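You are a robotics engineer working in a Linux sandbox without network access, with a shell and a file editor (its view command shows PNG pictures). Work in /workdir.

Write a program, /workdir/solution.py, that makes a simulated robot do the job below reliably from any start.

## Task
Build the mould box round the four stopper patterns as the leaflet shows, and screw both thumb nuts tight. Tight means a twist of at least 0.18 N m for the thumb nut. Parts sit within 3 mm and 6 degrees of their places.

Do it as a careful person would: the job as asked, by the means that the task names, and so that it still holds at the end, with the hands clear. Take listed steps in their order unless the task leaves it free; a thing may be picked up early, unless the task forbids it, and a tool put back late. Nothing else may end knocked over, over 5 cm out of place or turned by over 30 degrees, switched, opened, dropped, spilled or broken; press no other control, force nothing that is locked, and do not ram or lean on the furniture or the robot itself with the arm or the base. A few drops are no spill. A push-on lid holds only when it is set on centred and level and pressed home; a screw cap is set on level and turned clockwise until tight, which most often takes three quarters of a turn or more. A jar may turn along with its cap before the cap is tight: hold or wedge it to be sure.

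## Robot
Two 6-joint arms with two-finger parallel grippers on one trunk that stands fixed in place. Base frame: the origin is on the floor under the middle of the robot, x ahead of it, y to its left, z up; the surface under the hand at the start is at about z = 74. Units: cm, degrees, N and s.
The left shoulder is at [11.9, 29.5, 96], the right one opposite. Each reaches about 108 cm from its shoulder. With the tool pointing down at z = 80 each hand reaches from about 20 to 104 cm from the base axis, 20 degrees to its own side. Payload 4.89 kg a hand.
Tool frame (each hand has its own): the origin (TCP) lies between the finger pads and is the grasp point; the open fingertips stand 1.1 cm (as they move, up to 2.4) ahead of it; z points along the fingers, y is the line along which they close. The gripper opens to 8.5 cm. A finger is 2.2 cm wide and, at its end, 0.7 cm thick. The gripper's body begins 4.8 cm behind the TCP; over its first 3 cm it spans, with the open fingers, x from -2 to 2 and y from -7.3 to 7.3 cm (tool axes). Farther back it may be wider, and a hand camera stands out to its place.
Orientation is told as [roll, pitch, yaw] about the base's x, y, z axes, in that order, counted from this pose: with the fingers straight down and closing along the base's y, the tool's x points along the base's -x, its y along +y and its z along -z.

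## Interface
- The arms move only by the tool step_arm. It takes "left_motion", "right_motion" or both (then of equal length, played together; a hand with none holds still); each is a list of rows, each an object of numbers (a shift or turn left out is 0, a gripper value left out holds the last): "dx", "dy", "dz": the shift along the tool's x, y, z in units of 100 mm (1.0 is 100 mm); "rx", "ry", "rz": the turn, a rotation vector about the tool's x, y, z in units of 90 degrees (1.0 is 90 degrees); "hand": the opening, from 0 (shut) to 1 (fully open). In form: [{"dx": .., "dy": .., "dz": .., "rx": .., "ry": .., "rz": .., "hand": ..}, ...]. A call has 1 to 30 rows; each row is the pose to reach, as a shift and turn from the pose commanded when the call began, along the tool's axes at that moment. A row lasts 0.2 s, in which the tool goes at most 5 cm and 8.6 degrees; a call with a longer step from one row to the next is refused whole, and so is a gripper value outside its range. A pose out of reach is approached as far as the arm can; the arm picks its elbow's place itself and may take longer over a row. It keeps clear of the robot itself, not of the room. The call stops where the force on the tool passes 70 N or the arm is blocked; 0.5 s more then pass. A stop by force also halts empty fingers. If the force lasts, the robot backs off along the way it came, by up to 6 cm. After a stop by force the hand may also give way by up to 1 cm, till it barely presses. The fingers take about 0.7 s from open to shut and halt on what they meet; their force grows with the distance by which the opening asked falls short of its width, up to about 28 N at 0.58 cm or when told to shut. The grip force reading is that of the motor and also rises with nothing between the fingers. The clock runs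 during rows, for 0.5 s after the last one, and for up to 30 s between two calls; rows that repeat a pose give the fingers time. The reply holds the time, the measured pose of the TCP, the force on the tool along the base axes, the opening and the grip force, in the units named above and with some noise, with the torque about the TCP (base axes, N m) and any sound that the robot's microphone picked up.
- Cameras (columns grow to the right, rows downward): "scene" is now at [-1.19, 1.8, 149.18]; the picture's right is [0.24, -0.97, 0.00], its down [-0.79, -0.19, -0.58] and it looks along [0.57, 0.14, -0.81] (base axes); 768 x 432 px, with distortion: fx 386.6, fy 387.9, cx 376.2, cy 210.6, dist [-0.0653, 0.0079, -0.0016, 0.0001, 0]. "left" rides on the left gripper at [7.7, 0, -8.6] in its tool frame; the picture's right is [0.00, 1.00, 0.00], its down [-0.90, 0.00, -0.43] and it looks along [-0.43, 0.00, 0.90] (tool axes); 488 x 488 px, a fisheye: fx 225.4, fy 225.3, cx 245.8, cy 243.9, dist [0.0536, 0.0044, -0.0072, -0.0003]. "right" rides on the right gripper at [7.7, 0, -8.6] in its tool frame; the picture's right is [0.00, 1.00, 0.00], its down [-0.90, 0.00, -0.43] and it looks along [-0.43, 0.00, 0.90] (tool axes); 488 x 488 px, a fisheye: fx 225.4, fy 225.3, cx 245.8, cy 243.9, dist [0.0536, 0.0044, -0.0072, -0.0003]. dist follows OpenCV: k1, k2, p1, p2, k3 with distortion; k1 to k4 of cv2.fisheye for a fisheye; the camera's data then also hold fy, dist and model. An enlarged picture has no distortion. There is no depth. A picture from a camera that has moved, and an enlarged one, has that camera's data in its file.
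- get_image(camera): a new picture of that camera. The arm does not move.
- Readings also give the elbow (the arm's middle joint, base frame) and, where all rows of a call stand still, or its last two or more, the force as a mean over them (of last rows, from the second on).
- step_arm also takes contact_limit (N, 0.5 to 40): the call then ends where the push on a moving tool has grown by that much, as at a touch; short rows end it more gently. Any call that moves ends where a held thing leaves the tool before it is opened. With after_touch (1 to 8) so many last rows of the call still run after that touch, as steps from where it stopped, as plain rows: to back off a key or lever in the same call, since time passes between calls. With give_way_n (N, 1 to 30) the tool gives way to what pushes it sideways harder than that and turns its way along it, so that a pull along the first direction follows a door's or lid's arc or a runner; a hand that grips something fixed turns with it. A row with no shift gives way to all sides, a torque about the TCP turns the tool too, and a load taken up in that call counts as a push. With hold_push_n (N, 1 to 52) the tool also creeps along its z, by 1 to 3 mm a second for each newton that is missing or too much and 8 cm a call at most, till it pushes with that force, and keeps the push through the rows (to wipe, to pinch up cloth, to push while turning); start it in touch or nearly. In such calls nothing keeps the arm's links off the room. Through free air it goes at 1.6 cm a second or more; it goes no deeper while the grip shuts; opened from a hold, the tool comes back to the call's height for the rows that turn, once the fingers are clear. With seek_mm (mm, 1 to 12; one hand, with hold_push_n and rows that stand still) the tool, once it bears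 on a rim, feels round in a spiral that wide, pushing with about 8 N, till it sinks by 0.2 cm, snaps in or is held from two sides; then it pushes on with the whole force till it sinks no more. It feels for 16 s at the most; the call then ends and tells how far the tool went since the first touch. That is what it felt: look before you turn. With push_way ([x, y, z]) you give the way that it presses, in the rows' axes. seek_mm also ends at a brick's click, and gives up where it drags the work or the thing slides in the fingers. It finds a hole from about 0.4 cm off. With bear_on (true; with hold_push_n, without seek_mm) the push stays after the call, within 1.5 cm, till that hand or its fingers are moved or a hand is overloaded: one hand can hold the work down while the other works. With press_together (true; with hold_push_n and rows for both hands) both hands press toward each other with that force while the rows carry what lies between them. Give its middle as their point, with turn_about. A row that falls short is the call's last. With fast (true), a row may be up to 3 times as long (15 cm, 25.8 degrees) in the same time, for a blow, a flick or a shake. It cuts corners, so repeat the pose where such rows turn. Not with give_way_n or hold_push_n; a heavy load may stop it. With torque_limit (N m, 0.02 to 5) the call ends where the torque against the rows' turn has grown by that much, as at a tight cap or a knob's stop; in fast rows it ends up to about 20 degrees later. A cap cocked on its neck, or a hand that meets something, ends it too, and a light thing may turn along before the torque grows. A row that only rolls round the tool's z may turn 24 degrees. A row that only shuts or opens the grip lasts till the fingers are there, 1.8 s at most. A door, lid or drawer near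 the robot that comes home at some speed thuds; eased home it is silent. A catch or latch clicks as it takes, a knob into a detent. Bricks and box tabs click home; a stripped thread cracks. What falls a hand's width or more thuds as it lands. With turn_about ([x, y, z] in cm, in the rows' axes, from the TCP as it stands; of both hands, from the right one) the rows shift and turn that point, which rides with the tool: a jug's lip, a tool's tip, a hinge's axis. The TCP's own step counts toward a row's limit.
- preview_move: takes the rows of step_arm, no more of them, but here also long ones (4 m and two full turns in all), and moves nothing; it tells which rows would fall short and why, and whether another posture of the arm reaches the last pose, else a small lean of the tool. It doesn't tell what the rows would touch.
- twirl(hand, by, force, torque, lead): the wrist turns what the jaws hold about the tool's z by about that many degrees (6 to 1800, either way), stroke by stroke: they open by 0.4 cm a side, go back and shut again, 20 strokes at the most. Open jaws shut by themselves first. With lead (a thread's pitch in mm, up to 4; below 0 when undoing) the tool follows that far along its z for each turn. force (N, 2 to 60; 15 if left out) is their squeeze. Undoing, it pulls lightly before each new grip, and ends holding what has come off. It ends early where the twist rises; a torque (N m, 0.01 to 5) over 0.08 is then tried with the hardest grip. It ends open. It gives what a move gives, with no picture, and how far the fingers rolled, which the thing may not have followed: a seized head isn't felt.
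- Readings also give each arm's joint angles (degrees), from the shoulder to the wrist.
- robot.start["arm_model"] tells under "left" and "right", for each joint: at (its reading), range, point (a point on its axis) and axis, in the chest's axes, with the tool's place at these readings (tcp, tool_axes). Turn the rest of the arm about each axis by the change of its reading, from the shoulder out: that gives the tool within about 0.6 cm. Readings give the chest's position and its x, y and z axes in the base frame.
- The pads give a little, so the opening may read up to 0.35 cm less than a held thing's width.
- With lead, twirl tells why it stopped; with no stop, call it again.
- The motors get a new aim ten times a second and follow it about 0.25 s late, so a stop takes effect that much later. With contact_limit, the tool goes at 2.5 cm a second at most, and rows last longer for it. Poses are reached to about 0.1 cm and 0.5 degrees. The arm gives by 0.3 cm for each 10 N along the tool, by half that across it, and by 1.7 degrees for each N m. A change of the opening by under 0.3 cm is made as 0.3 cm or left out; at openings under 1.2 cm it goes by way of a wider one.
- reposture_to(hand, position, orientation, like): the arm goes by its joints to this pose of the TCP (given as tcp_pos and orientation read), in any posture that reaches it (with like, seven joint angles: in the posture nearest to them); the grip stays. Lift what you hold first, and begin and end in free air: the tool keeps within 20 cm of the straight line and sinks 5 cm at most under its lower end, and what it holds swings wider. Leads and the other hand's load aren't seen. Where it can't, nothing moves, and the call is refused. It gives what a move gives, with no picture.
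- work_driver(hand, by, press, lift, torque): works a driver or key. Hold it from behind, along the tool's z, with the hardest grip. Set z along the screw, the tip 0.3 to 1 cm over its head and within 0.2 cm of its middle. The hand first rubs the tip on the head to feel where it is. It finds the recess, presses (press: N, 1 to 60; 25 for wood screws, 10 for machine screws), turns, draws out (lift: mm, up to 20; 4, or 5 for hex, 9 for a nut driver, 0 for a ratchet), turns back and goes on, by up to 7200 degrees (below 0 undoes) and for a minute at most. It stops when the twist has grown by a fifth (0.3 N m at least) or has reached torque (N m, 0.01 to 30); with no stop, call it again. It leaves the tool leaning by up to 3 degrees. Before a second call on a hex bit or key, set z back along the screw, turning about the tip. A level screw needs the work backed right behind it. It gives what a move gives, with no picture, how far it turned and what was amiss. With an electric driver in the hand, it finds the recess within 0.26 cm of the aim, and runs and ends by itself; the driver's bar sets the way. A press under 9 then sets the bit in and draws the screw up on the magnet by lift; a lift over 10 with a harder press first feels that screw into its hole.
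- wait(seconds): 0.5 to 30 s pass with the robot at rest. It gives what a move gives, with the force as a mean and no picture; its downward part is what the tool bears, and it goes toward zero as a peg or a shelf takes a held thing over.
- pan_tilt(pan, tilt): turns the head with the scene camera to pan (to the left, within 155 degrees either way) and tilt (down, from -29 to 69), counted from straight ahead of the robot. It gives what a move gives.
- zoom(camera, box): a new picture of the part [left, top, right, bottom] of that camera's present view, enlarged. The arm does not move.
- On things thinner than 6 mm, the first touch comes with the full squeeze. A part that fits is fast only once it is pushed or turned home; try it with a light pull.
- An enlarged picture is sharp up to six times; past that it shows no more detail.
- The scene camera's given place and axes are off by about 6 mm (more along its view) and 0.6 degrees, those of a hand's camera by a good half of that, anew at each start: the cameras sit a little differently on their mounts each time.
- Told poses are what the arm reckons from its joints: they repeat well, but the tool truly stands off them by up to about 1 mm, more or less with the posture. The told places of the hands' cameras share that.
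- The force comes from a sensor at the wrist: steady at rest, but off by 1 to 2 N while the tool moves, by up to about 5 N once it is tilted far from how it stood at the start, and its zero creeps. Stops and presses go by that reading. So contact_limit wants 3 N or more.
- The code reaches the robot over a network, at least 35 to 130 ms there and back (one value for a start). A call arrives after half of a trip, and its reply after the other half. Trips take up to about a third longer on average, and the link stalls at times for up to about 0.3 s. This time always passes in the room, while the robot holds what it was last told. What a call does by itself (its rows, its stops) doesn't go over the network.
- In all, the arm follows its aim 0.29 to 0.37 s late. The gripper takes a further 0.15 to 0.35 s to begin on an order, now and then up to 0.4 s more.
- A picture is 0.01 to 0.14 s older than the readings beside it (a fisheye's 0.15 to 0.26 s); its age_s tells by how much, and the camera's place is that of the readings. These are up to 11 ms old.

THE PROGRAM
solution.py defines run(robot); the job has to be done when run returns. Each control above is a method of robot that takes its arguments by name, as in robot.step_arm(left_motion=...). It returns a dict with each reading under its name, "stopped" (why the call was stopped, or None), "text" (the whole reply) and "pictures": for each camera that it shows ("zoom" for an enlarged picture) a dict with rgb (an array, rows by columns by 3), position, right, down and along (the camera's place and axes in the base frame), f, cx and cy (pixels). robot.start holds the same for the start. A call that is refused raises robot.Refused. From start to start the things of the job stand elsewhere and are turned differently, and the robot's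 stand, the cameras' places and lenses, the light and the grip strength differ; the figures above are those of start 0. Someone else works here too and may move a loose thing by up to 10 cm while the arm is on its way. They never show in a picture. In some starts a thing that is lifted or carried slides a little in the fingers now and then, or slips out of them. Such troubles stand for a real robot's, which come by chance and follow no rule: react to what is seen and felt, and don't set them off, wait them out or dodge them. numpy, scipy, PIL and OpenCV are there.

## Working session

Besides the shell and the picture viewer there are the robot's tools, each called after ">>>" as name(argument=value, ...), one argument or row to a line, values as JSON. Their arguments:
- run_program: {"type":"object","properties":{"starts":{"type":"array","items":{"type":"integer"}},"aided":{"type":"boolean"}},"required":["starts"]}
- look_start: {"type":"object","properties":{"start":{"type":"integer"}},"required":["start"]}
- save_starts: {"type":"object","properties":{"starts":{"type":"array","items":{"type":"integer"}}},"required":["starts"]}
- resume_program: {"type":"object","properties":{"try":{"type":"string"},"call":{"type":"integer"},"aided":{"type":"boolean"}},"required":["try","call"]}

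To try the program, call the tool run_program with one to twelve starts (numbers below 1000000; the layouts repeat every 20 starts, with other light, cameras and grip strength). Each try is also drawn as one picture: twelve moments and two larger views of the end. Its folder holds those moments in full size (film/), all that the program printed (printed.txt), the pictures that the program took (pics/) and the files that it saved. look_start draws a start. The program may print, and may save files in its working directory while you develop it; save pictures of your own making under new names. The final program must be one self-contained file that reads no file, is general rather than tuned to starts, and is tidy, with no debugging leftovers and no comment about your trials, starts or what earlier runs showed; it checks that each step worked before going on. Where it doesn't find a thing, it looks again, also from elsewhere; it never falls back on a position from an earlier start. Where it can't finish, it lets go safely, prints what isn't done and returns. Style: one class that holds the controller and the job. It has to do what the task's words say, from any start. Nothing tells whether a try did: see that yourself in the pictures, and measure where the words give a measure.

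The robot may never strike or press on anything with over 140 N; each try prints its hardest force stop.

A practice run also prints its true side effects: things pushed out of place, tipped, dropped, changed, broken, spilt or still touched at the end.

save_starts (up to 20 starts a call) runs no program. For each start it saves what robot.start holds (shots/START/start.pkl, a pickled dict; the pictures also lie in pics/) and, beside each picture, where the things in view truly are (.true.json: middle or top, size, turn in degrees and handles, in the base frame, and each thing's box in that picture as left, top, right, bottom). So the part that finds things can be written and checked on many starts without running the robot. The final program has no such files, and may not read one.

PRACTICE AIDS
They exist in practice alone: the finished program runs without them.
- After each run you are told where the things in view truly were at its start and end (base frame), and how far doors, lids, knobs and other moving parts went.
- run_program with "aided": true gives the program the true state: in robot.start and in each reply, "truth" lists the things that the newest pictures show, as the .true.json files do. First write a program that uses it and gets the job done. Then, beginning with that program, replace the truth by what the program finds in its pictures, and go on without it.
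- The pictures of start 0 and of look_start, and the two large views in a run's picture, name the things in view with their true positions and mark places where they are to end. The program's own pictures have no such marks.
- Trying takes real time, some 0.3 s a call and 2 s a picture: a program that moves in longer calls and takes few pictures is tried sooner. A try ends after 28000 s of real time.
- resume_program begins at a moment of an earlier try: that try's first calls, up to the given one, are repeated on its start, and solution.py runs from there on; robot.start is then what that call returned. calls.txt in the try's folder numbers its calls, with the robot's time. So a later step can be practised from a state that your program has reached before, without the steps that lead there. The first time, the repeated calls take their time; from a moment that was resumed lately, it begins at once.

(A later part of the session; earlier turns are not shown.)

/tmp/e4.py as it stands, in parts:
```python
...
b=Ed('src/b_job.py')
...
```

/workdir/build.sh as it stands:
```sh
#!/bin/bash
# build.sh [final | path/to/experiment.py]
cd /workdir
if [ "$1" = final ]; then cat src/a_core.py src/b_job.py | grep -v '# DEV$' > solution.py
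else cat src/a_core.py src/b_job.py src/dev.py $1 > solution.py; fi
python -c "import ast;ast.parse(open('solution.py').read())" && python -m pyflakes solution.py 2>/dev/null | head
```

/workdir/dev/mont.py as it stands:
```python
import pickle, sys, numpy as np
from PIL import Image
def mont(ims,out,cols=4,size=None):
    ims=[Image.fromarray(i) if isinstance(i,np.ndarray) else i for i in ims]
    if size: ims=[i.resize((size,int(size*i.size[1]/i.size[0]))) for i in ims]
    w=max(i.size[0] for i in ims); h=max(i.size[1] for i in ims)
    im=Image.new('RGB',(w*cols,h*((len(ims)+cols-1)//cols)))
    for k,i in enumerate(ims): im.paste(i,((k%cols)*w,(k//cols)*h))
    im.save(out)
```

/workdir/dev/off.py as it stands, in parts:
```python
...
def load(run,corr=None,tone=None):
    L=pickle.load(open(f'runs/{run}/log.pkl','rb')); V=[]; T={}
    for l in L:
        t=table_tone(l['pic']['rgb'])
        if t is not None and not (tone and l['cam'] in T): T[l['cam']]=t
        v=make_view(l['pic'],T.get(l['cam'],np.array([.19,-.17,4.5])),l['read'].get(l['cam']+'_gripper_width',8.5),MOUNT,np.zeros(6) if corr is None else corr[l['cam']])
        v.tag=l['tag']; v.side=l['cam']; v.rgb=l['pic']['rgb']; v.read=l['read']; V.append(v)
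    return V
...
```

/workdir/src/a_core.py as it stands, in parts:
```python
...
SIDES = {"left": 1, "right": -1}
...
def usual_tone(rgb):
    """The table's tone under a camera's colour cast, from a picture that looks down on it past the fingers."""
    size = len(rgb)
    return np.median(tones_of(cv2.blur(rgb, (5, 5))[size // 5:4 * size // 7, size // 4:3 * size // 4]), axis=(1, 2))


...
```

```bash
cd /workdir && cat > dev/t57.py <<'E'
from rv import *
def metrics(rgb):
    u=usual_tone(rgb); g=rgb[100:280,130:360].astype(np.float32).mean(2)
    hp=g-cv2.GaussianBlur(g,(0,0),1.2); noise=1.48*np.median(abs(hp))/np.exp(u[2])*100
    G=rgb[60:440,60:430].astype(np.float32).mean(2)
    a=np.hypot(*np.gradient(cv2.GaussianBlur(G,(0,0),.6))); b=np.hypot(*np.gradient(cv2.GaussianBlur(G,(0,0),2.0)))
    m=b>np.percentile(b,99); sharp=np.median(cv2.dilate(a,np.ones((3,3)))[m]/b[m])
    dark=np.percentile(G,1); 
    return np.r_[u,u[0]+u[1],noise,sharp,dark,np.percentile(G,99.5)]
names=['red','blue','light','green','noise','sharp','dark','bright']
rows=[];tags=[]
for d in sorted(glob.glob('shots/5???')):
    s=pickle.load(open(d+'/start.pkl','rb'))
    for side in SIDES: rows.append(metrics(s['pictures'][side]['rgb'])); tags.append(d[6:]+side[0])
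rows=np.array(rows); old=[];ot=[]
for d in sorted(glob.glob('runs/014_*')+glob.glob('runs/016_*')+glob.glob('runs/019_*')+glob.glob('runs/022*')):
    for side in SIDES: old.append(metrics(cv2.imread(f'{d}/pics/000_{side}.png')[...,::-1].copy())); ot.append(d[5:]+side[0])
old=np.array(old)
for i,n in enumerate(names):
    o=np.argsort(rows[:,i]); print(n,'med %.2f'%np.median(rows[:,i]),'run range %.2f..%.2f'%(old[:,i].min(),old[:,i].max()),' low',*['%s:%.2f'%(tags[j],rows[j,i]) for j in o[:4]],' high',*['%s:%.2f'%(tags[j],rows[j,i]) for j in o[-4:]])
E
python dev/t57.py
```

```text
red med 0.19 run range 0.03..0.32  low 5085l:0.12 5043l:0.12 5009l:0.12 5068l:0.12  high 5067r:0.25 5059r:0.25 5051r:0.26 5051l:0.32
blue med -0.18 run range -0.26..-0.07  low 5099l:-0.29 5051l:-0.26 5054r:-0.25 5099r:-0.24  high 5001r:-0.10 5063l:-0.10 5007l:-0.09 5026l:-0.08
light med 4.69 run range 4.45..5.01  low 5075r:4.43 5017l:4.44 5057l:4.45 5094r:4.48  high 5098r:4.94 5027r:4.95 5037r:5.00 5085r:5.04
green med 0.01 run range -0.04..0.07  low 5099l:-0.06 5083l:-0.04 5000r:-0.04 5033r:-0.04  high 5019r:0.06 5007l:0.07 5026l:0.07 5074r:0.09
noise med 1.21 run range 0.55..2.54  low 5037r:0.52 5093r:0.60 5027r:0.62 5091r:0.62  high 5086l:2.20 5011l:2.21 5015l:2.27 5006l:2.36
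sharp med 2.38 run range 1.86..2.97  low 5093r:1.85 5006r:1.92 5063l:1.94 5018r:1.95  high 5014r:2.84 5020l:2.84 5057r:2.85 5044r:2.89
dark med 5.67 run range 3.67..10.33  low 5062r:3.33 5028r:3.67 5099l:3.67 5090l:3.67  high 5052l:10.33 5085r:10.33 5080l:10.67 5075l:10.67
bright med 213.00 run range 168.67..255.00  low 5017l:160.67 5062r:161.67 5057l:164.33 5079l:164.67  high 5075l:255.00 5087l:255.00 5085r:255.00 5072l:255.00
```

```bash
cd /workdir && ./build.sh final && python dev/lint.py; awk 'length>120' solution.py | head; ./build.sh
```

```text
once: ['__init__'] [] []
classes ['MouldBuilder'] lines 2115
```

>>> run_program(
  starts=[3016,5099,5051,5026,5074,5085,5017,5006,5093,5075,5037,5007],
)

```text
start 3016: the simulator could not run this start; take another

start 5099: the program ran to its end; ended at 1480 s after 617 calls; force stops 0; side effects: none; picture: runs/028_start5099/film.png
truly, at the start (base frame, cm): mould box base middle [62.8, 14.3, 78.8], turned 78.0 degrees; ball stopper pattern middle [42.6, 16.9, 76.2], turned -20.0 degrees; faceted stopper pattern middle [72.4, -26.5, 76.2], turned -28.0 degrees; pointed stopper pattern middle [52.7, -10.6, 76.5], turned -86.0 degrees; drum stopper pattern middle [46.4, -18.3, 76.0], turned -174.0 degrees; locating dome middle [71.6, -4.5, 74.9], turned 171.0 degrees; locating dome middle [64.3, -9.5, 74.9], turned 15.0 degrees; locating dome middle [55.5, -2.1, 74.9], turned -11.0 degrees; locating dome middle [47.1, -2.4, 74.9], turned 86.0 degrees; corner post middle [68.4, 35.8, 77.5], turned -69.0 degrees; corner post middle [76.4, 55.8, 77.5], turned 173.0 degrees; corner post middle [70.6, 45.8, 77.5], turned 37.0 degrees; corner post middle [59.7, 33.8, 77.5], turned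 -115.0 degrees; long wall middle [50.1, 52.2, 77.5], turned -106.0 degrees; long wall middle [54.3, 50.9, 77.5], turned -106.0 degrees; short wall middle [59.9, 54.3, 77.5], turned -106.0 degrees
truly, at the end (base frame, cm): mould box base middle [62.7, 14.4, 78.8], turned 79.0 degrees; ball stopper pattern middle [61.7, 9.4, 78.0], turned -110.0 degrees; faceted stopper pattern middle [62.4, 12.6, 78.0], turned 79.0 degrees; pointed stopper pattern middle [63.1, 16.0, 78.3], turned -23.0 degrees; drum stopper pattern middle [63.7, 19.3, 77.8], turned -110.0 degrees; locating dome middle [66.1, 17.2, 76.7], turned -170.0 degrees; locating dome middle [64.7, 10.5, 76.7], turned 33.0 degrees; locating dome middle [59.4, 11.5, 76.7], turned 67.0 degrees; locating dome middle [60.7, 18.2, 76.7], turned 105.0 degrees; corner post middle [60.3, 23.5, 78.3], turned -102.0 degrees; corner post middle [56.9, 6.8, 78.3], turned 169.0 degrees; corner post middle [65.2, 5.2, 78.3], turned -11.0 degrees; corner post middle [68.5, 21.8, 78.3], turned -102.0 degrees; long wall middle [66.8, 13.5, 78.8], turned 78.0 degrees; long wall middle [58.6, 15.1, 78.8], turned 79.0 degrees; short wall middle [61.1, 6.0, 78.8], turned 168.0 degrees
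The mould box is built and both thumb nuts are tight.

start 5051: the program ran to its end; ended at 1508 s after 612 calls; force stops 0; side effects: none; picture: runs/028_start5051/film.png
truly, at the start (base frame, cm): mould box base middle [68.9, 11.0, 78.8], turned -97.0 degrees; ball stopper pattern middle [78.0, -13.5, 76.2], turned -104.0 degrees; faceted stopper pattern middle [50.8, 4.5, 76.2], turned 39.0 degrees; pointed stopper pattern middle [68.8, -8.8, 76.5], turned 42.0 degrees; drum stopper pattern middle [91.2, -25.9, 76.0], turned -173.0 degrees; locating dome middle [67.2, -27.8, 74.9], turned 158.0 degrees; locating dome middle [71.0, -29.1, 74.9], turned -103.0 degrees; locating dome middle [92.0, -21.1, 74.9], turned 1.0 degrees; locating dome middle [67.2, -18.8, 74.9], turned 172.0 degrees; corner post middle [85.3, 46.2, 77.5], turned -117.0 degrees; corner post middle [84.9, 36.3, 77.5], turned 30.0 degrees; corner post middle [52.7, 22.0, 77.5], turned -82.0 degrees; corner post middle [56.0, 31.9, 77.5], turned 109.0 degrees; long wall middle [63.9, 36.2, 77.5], turned -84.0 degrees; long wall middle [68.3, 36.6, 77.5], turned -84.0 degrees; short wall middle [72.2, 41.9, 77.5], turned -84.0 degrees
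truly, at the end (base frame, cm): mould box base middle [68.8, 11.0, 78.8], turned -97.0 degrees; ball stopper pattern middle [69.5, 16.0, 78.0], turned -36.0 degrees; faceted stopper pattern middle [69.0, 12.7, 78.0], turned -7.0 degrees; pointed stopper pattern middle [68.6, 9.3, 78.3], turned 80.0 degrees; drum stopper pattern middle [68.1, 5.9, 77.8], turned -150.0 degrees; locating dome middle [66.5, 14.7, 76.7], turned 150.0 degrees; locating dome middle [65.6, 8.0, 76.7], turned -111.0 degrees; locating dome middle [71.0, 7.3, 76.7], turned 149.0 degrees; corner post middle [74.1, 18.8, 78.3], turned -97.0 degrees; corner post middle [71.9, 2.0, 78.3], turned -8.0 degrees; corner post middle [63.5, 3.1, 78.3], turned -96.0 degrees; corner post middle [65.7, 19.9, 78.3], turned 82.0 degrees; long wall middle [73.0, 10.4, 78.8], turned 82.0 degrees; long wall middle [64.6, 11.5, 78.8], turned 82.0 degrees; short wall middle [67.8, 2.6, 78.8], turned 173.0 degrees; short wall middle [70.0, 19.3, 78.8], turned -8.0 degrees
The mould box is built and both thumb nuts are tight.

start 5026: the simulator could not run this start; take another

start 5074: the program ran to its end; ended at 1532 s after 606 calls; force stops 0; side effects: none; picture: runs/028_start5074/film.png
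truly, at the start (base frame, cm): mould box base middle [57.6, 3.8, 78.8], turned -92.0 degrees; ball stopper pattern middle [70.2, -21.0, 76.2], turned 51.0 degrees; faceted stopper pattern middle [58.8, -16.2, 76.2], turned -173.0 degrees; pointed stopper pattern middle [52.7, -15.9, 76.5], turned -150.0 degrees; drum stopper pattern middle [47.4, -20.0, 76.0], turned 19.0 degrees; locating dome middle [47.3, -8.0, 74.9], turned -132.0 degrees; locating dome middle [80.5, -17.6, 74.9], turned -145.0 degrees; locating dome middle [63.4, -21.8, 74.9], turned -163.0 degrees; locating dome middle [59.1, -22.4, 74.9], turned 60.0 degrees; corner post middle [76.9, 37.5, 77.5], turned 69.0 degrees; corner post middle [88.9, 34.1, 77.5], turned 58.0 degrees; corner post middle [72.3, 45.5, 77.5], turned -134.0 degrees; corner post middle [35.7, 13.9, 77.5], turned -83.0 degrees; long wall middle [51.9, 29.0, 77.5], turned -88.0 degrees; long wall middle [56.3, 29.2, 77.5], turned -88.0 degrees; short wall middle [60.5, 34.1, 77.5], turned -88.0 degrees
truly, at the end (base frame, cm): mould box base middle [57.5, 3.8, 78.8], turned -91.0 degrees; ball stopper pattern middle [57.6, 9.0, 78.0], turned 81.0 degrees; faceted stopper pattern middle [57.6, 5.5, 78.0], turned -46.0 degrees; pointed stopper pattern middle [57.4, 2.1, 78.3], turned -76.0 degrees; drum stopper pattern middle [57.4, -1.3, 77.8], turned 63.0 degrees; locating dome middle [54.7, 0.5, 76.7], turned -149.0 degrees; locating dome middle [60.2, 7.2, 76.7], turned -71.0 degrees; locating dome middle [60.1, 0.4, 76.7], turned -149.0 degrees; locating dome middle [54.9, 7.4, 76.7], turned 58.0 degrees; corner post middle [53.5, 12.4, 78.3], turned 89.0 degrees; corner post middle [61.9, 12.3, 78.3], turned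 178.0 degrees; corner post middle [61.5, -4.8, 78.3], turned 179.0 degrees; corner post middle [53.1, -4.6, 78.3], turned -92.0 degrees; long wall middle [61.7, 3.7, 78.8], turned -91.0 degrees; long wall middle [53.3, 3.9, 78.8], turned -92.0 degrees; short wall middle [57.8, 12.4, 78.8], turned 179.0 degrees
The mould box is built and both thumb nuts are tight.

start 5085: the program ran to its end; ended at 1703 s after 717 calls; force stops 0; side effects: none; picture: runs/028_start5085/film.png
truly, at the start (base frame, cm): mould box base middle [60.5, 3.6, 78.8], turned 154.0 degrees; ball stopper pattern middle [85.2, -26.9, 76.2], turned -108.0 degrees; faceted stopper pattern middle [65.4, -23.7, 76.2], turned 83.0 degrees; pointed stopper pattern middle [57.0, -33.4, 76.5], turned 106.0 degrees; drum stopper pattern middle [65.9, -17.3, 76.0], turned -128.0 degrees; locating dome middle [71.1, -14.3, 74.9], turned -162.0 degrees; locating dome middle [98.4, -32.4, 74.9], turned -142.0 degrees; locating dome middle [82.0, -14.5, 74.9], turned 86.0 degrees; locating dome middle [72.1, -33.7, 74.9], turned 105.0 degrees; corner post middle [82.3, 14.9, 77.5], turned -164.0 degrees; corner post middle [57.0, 19.4, 77.5], turned 36.0 degrees; corner post middle [81.8, 41.2, 77.5], turned -19.0 degrees; corner post middle [78.9, -2.8, 77.5], turned 101.0 degrees; long wall middle [68.8, 27.0, 77.5], turned -90.0 degrees; long wall middle [73.2, 27.0, 77.5], turned -90.0 degrees; short wall middle [77.6, 31.8, 77.5], turned -90.0 degrees
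truly, at the end (base frame, cm): mould box base middle [60.4, 3.5, 78.8], turned 154.0 degrees; ball stopper pattern middle [65.0, 1.3, 78.0], turned 136.0 degrees; faceted stopper pattern middle [61.9, 2.8, 78.0], turned 19.0 degrees; pointed stopper pattern middle [58.9, 4.3, 78.3], turned 81.0 degrees; drum stopper pattern middle [55.8, 5.8, 77.8], turned -170.0 degrees; locating dome middle [56.2, 2.6, 76.7], turned -113.0 degrees; locating dome middle [58.5, 7.4, 76.7], turned -78.0 degrees; locating dome middle [64.6, 4.4, 76.7], turned 135.0 degrees; locating dome middle [62.3, -0.4, 76.7], turned 164.0 degrees; corner post middle [69.9, 3.6, 78.3], turned -116.0 degrees; corner post middle [66.2, -4.0, 78.3], turned 64.0 degrees; corner post middle [54.7, 11.1, 78.3], turned -116.0 degrees; corner post middle [51.0, 3.5, 78.3], turned 154.0 degrees; long wall middle [62.3, 7.3, 78.8], turned -26.0 degrees; long wall middle [58.6, -0.2, 78.8], turned -26.0 degrees; short wall middle [52.8, 7.3, 78.8], turned -116.0 degrees
The mould box is built and both thumb nuts are tight.

start 5017: the program ran to its end; ended at 1596 s after 622 calls; force stops 0; side effects: none; picture: runs/028_start5017/film.png
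truly, at the start (base frame, cm): mould box base middle [67.0, 19.5, 78.8], turned -90.0 degrees; ball stopper pattern middle [95.4, -7.4, 76.2], turned 71.0 degrees; faceted stopper pattern middle [51.4, 25.8, 76.2], turned -107.0 degrees; pointed stopper pattern middle [80.4, -5.0, 76.5], turned -115.0 degrees; drum stopper pattern middle [51.4, 5.3, 76.0], turned 134.0 degrees; locating dome middle [72.9, -7.4, 74.9], turned 159.0 degrees; locating dome middle [53.0, 16.9, 74.9], turned -169.0 degrees; locating dome middle [57.6, -8.9, 74.9], turned -178.0 degrees; locating dome middle [82.8, 3.9, 74.9], turned 72.0 degrees; corner post middle [76.3, 28.0, 77.5], turned -10.0 degrees; corner post middle [52.4, 41.8, 77.5], turned -139.0 degrees; corner post middle [98.7, 49.5, 77.5], turned -18.0 degrees; corner post middle [56.1, 29.4, 77.5], turned -174.0 degrees; long wall middle [66.2, 47.0, 77.5], turned -103.0 degrees; long wall middle [70.5, 46.0, 77.5], turned -103.0 degrees; short wall middle [75.8, 49.7, 77.5], turned -103.0 degrees
truly, at the end (base frame, cm): mould box base middle [66.9, 19.5, 78.8], turned -90.0 degrees; ball stopper pattern middle [67.0, 24.7, 78.0], turned -34.0 degrees; faceted stopper pattern middle [67.0, 21.3, 78.0], turned -179.0 degrees; pointed stopper pattern middle [66.9, 17.9, 78.3], turned -145.0 degrees; drum stopper pattern middle [66.9, 14.5, 77.8], turned 74.0 degrees; locating dome middle [64.2, 16.1, 76.7], turned -171.0 degrees; locating dome middle [64.2, 22.9, 76.7], turned -154.0 degrees; locating dome middle [69.6, 16.1, 76.7], turned -148.0 degrees; locating dome middle [69.6, 23.0, 76.7], turned 132.0 degrees; corner post middle [62.8, 11.1, 78.3], turned 0.0 degrees; corner post middle [71.1, 11.0, 78.3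], turned 180.0 degrees; corner post middle [71.2, 28.0, 78.3], turned 0.0 degrees; corner post middle [62.8, 28.0, 78.3], turned -180.0 degrees; long wall middle [71.2, 19.5, 78.8], turned 90.0 degrees; long wall middle [62.8, 19.5, 78.8], turned 90.0 degrees; short wall middle [67.0, 11.1, 78.8], turned 180.0 degrees
The mould box is built and both thumb nuts are tight.

start 5006: the program ran to its end; ended at 1720 s after 670 calls; force stops 0; side effects: none; picture: runs/028_start5006/film.png
truly, at the start (base frame, cm): mould box base middle [55.0, 17.5, 78.8], turned -156.0 degrees; ball stopper pattern middle [52.0, 1.1, 76.2], turned 147.0 degrees; faceted stopper pattern middle [49.6, -24.5, 76.2], turned -103.0 degrees; pointed stopper pattern middle [65.9, 1.9, 76.5], turned 22.0 degrees; drum stopper pattern middle [59.7, -18.6, 76.0], turned 64.0 degrees; locating dome middle [57.3, -14.3, 74.9], turned -118.0 degrees; locating dome middle [56.3, -26.2, 74.9], turned 165.0 degrees; locating dome middle [82.9, -16.0, 74.9], turned 150.0 degrees; locating dome middle [84.1, -12.2, 74.9], turned -138.0 degrees; corner post middle [50.2, 40.1, 77.5], turned -76.0 degrees; corner post middle [78.4, 41.8, 77.5], turned -174.0 degrees; corner post middle [85.8, 47.6, 77.5], turned -12.0 degrees; corner post middle [35.5, 22.6, 77.5], turned -45.0 degrees; long wall middle [57.8, 43.4, 77.5], turned -93.0 degrees; long wall middle [62.2, 43.2, 77.5], turned -93.0 degrees; short wall middle [66.8, 47.8, 77.5], turned -93.0 degrees
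truly, at the end (base frame, cm): mould box base middle [55.0, 17.6, 78.8], turned -156.0 degrees; ball stopper pattern middle [59.6, 19.7, 78.0], turned -158.0 degrees; faceted stopper pattern middle [56.5, 18.3, 78.0], turned -66.0 degrees; pointed stopper pattern middle [53.4, 16.9, 78.3], turned 76.0 degrees; drum stopper pattern middle [50.3, 15.6, 77.8], turned 133.0 degrees; locating dome middle [57.0, 21.5, 76.7], turned -138.0 degrees; locating dome middle [50.8, 18.8, 76.7], turned -76.0 degrees; locating dome middle [53.0, 13.8, 76.7], turned -141.0 degrees; locating dome middle [59.2, 16.5, 76.7], turned -38.0 degrees; corner post middle [61.0, 24.9, 78.3], turned -66.0 degrees; corner post middle [45.5, 18.0, 78.3], turned -156.0 degrees; corner post middle [49.0, 10.3, 78.3], turned -156.0 degrees; corner post middle [64.5, 17.3, 78.3], turned 24.0 degrees; long wall middle [53.3, 21.5, 78.8], turned 24.0 degrees; long wall middle [56.7, 13.9, 78.8], turned -156.0 degrees; short wall middle [47.3, 14.2, 78.8], turned 114.0 degrees
The mould box is built and both thumb nuts are tight.

start 5093: the simulator could not run this start; take another

start 5075: the program ran to its end; ended at 1547 s after 614 calls; force stops 0; side effects: none; picture: runs/028_start5075/film.png
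truly, at the start (base frame, cm): mould box base middle [49.6, 12.6, 78.8], turned -83.0 degrees; ball stopper pattern middle [62.9, 9.0, 76.2], turned 175.0 degrees; faceted stopper pattern middle [71.6, -4.2, 76.2], turned 123.0 degrees; pointed stopper pattern middle [63.9, -21.1, 76.5], turned 72.0 degrees; drum stopper pattern middle [54.9, -33.2, 76.0], turned 87.0 degrees; locating dome middle [37.4, -16.1, 74.9], turned -151.0 degrees; locating dome middle [49.2, -22.2, 74.9], turned 46.0 degrees; locating dome middle [44.8, -12.9, 74.9], turned -8.0 degrees; locating dome middle [68.1, 4.9, 74.9], turned 51.0 degrees; corner post middle [91.9, 49.7, 77.5], turned 89.0 degrees; corner post middle [78.7, 45.6, 77.5], turned 122.0 degrees; corner post middle [42.3, 30.8, 77.5], turned -166.0 degrees; corner post middle [69.7, 22.3, 77.5], turned 171.0 degrees; long wall middle [63.0, 40.4, 77.5], turned -98.0 degrees; long wall middle [67.4, 39.8, 77.5], turned -98.0 degrees; short wall middle [72.4, 44.0, 77.5], turned -98.0 degrees
truly, at the end (base frame, cm): mould box base middle [49.4, 12.6, 78.8], turned -83.0 degrees; ball stopper pattern middle [48.8, 17.7, 78.0], turned 107.0 degrees; faceted stopper pattern middle [49.2, 14.3, 78.0], turned 98.0 degrees; pointed stopper pattern middle [49.7, 10.9, 78.3], turned -160.0 degrees; drum stopper pattern middle [50.1, 7.5, 77.8], turned -145.0 degrees; locating dome middle [52.5, 9.5, 76.7], turned -158.0 degrees; locating dome middle [51.6, 16.3, 76.7], turned 39.0 degrees; locating dome middle [47.2, 8.9, 76.7], turned 44.0 degrees; locating dome middle [46.3, 15.6, 76.7], turned 87.0 degrees; corner post middle [54.7, 4.7, 78.3], turned 98.0 degrees; corner post middle [46.4, 3.6, 78.3], turned 97.0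 degrees; corner post middle [52.5, 21.5, 78.3], turned -172.0 degrees; corner post middle [44.2, 20.5, 78.3], turned -173.0 degrees; long wall middle [53.6, 13.1, 78.8], turned 97.0 degrees; long wall middle [45.3, 12.0, 78.8], turned 97.0 degrees; short wall middle [50.6, 4.1, 78.8], turned -173.0 degrees
The mould box is built and both thumb nuts are tight.

start 5037: the simulator could not run this start; take another

start 5007: the program ran to its end; ended at 1631 s after 656 calls; force stops 0; side effects: none; picture: runs/028_start5007/film.png
truly, at the start (base frame, cm): mould box base middle [52.3, 5.5, 78.8], turned 89.0 degrees; ball stopper pattern middle [66.0, -39.6, 76.2], turned -157.0 degrees; faceted stopper pattern middle [58.5, -19.2, 76.2], turned -129.0 degrees; pointed stopper pattern middle [79.2, -17.3, 76.5], turned -59.0 degrees; drum stopper pattern middle [61.3, -31.4, 76.0], turned 156.0 degrees; locating dome middle [80.4, -29.3, 74.9], turned 141.0 degrees; locating dome middle [43.3, -31.2, 74.9], turned -139.0 degrees; locating dome middle [42.2, -0.5, 74.9], turned -54.0 degrees; locating dome middle [77.5, -10.6, 74.9], turned 103.0 degrees; corner post middle [44.7, 28.9, 77.5], turned -87.0 degrees; corner post middle [63.0, 14.7, 77.5], turned 6.0 degrees; corner post middle [63.2, 49.8, 77.5], turned 71.0 degrees; corner post middle [89.9, 30.2, 77.5], turned 26.0 degrees; long wall middle [58.1, 31.7, 77.5], turned -88.0 degrees; long wall middle [62.5, 31.8, 77.5], turned -88.0 degrees; short wall middle [66.7, 36.7, 77.5], turned -88.0 degrees
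truly, at the end (base frame, cm): mould box base middle [52.2, 5.5, 78.8], turned 89.0 degrees; ball stopper pattern middle [52.1, 0.3, 78.0], turned -68.0 degrees; faceted stopper pattern middle [52.2, 3.7, 78.0], turned -46.0 degrees; pointed stopper pattern middle [52.3, 7.1, 78.3], turned 23.0 degrees; drum stopper pattern middle [52.3, 10.6, 77.8], turned -115.0 degrees; locating dome middle [54.8, 2.1, 76.7], turned 140.0 degrees; locating dome middle [55.0, 8.8, 76.7], turned -141.0 degrees; locating dome middle [49.6, 8.9, 76.7], turned -55.0 degrees; locating dome middle [49.4, 2.2, 76.7], turned 85.0 degrees; corner post middle [48.2, 14.0, 78.3], turned -91.0 degrees; corner post middle [47.9, -2.9, 78.3], turned -1.0 degrees; corner post middle [56.3, -3.1, 78.3], turned 89.0 degrees; corner post middle [56.6, 13.9, 78.3], turned 89.0 degrees; long wall middle [48.1, 5.5, 78.8], turned 89.0 degrees; long wall middle [56.5, 5.4, 78.8], turned 89.0 degrees; short wall middle [52.2, -3.1, 78.8], turned 179.0 degrees
The mould box is built and both thumb nuts are tight.
```

```bash
cd /workdir; ls -d runs/028*; for s in 3016 5026 5093 5037; do ls runs/028_start$s 2>/dev/null | tr '\n' ' '; tail -2 runs/028_start$s/log.txt 2>/dev/null | cut -c1-200; echo; done; df -h /workdir /tmp | cat; du -sh runs; free -g; grep -hE "TROUBLE" runs/028_*/log.txt | sort | uniq -c; grep END runs/028_*/log.txt
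```

```text
runs/028_start3016
runs/028_start5006
runs/028_start5007
runs/028_start5017
runs/028_start5026
runs/028_start5037
runs/028_start5051
runs/028_start5074
runs/028_start5075
runs/028_start5085
runs/028_start5093
runs/028_start5099
log.txt ov pics printed.txt raw solution.py    . 84 l t139 n19  [61.05,-3.36,106.81] [-0.1,-0.2,-19.] e [0.,0.01,0.01] F [0.5,0.4,-0.1] M [-0.04,0.09,-0.02] w 8.51 0.00  
calibrated left [-0.28,-0.21,-0.04,0.06,-0.07,-0.02] [64.67,6.9] 4.66 1.00

log.txt ov pics printed.txt raw solution.py    . 65 r t86 n19  [54.93,17.69,89.8] [-0.1,0.,-81.3] e [0.03,-0.01,0.] F [0.1,-0.1,0.] M [0.03,0.01,-0.01] w 8.51 0.00  
   . 67 r t90 n19  [61.75,9.17,106.82] [0.2,-0.2,38.7] e [-0.03,0.06,0.02] F [0.,0.1,-0.1] M [-0.03,0.,-0.03] w 8.51 0.00  

log.txt ov pics printed.txt raw solution.py    . 65 r t95 n19  [70.19,4.78,89.76] [0.,0.1,-96.] e [-0.01,-0.02,-0.04] F [0.2,-0.2,0.] M [0.03,0.01,0.] w 8.52 0.00  
   . 67 r t101 n19  [74.67,-5.24,106.81] [-0.1,0.,24.1] e [-0.02,0.,0.01] F [0.4,0.2,0.3] M [-0.02,0.04,0.01] w 8.52 0.10  

log.txt ov pics printed.txt raw solution.py plan drum pattern left [51.3,5.29,75.95] pitch -0.00 slant 0 edge False steps 0 room 2.55 cost 0.14 direct True
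   . 86 l t151 n10  [51.35,5.23,87.71] [0.1,0.2,-29.7] e [0.05,-0.06,-0.02] F [-0.1,0.2,0.3] M [-0.03,-0.02,-0.01] w 4.12 0.10  

Filesystem      Size  Used Avail Use% Mounted on
/dev/vda        252G   16G   66G  20% /
/dev/vda        252G   16G   66G  20% /
14G	runs
               total        used        free      shared  buff/cache   available
Mem:               3           0           2           0           0           3
Swap:              0           0           0
      1 TROUBLE LookupError('the ball pattern is not where it was')
      1 TROUBLE LookupError('the corner post slipped out of the fingers')
      1 TROUBLE LookupError('the locating dome is not where it was')
      2 TROUBLE LookupError('the locating dome slipped out of the fingers')
      1 TROUBLE LookupError('the long wall slipped out of the fingers')
      1 TROUBLE LookupError('the pointed pattern slipped out of the fingers')
runs/028_start5006/log.txt:END filled 20 calls 670 real 2743.05 sim 1719.50
runs/028_start5007/log.txt:END filled 20 calls 656 real 2630.78 sim 1630.50
runs/028_start5017/log.txt:END filled 20 calls 622 real 2620.49 sim 1596.20
runs/028_start5051/log.txt:END filled 20 calls 612 real 2538.07 sim 1507.60
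runs/028_start5074/log.txt:END filled 20 calls 606 real 2563.23 sim 1531.80
runs/028_start5075/log.txt:END filled 20 calls 614 real 2547.11 sim 1546.50
runs/028_start5085/log.txt:END filled 20 calls 717 real 2698.69 sim 1702.80
runs/028_start5099/log.txt:END filled 20 calls 617 real 2513.26 sim 1479.50
```

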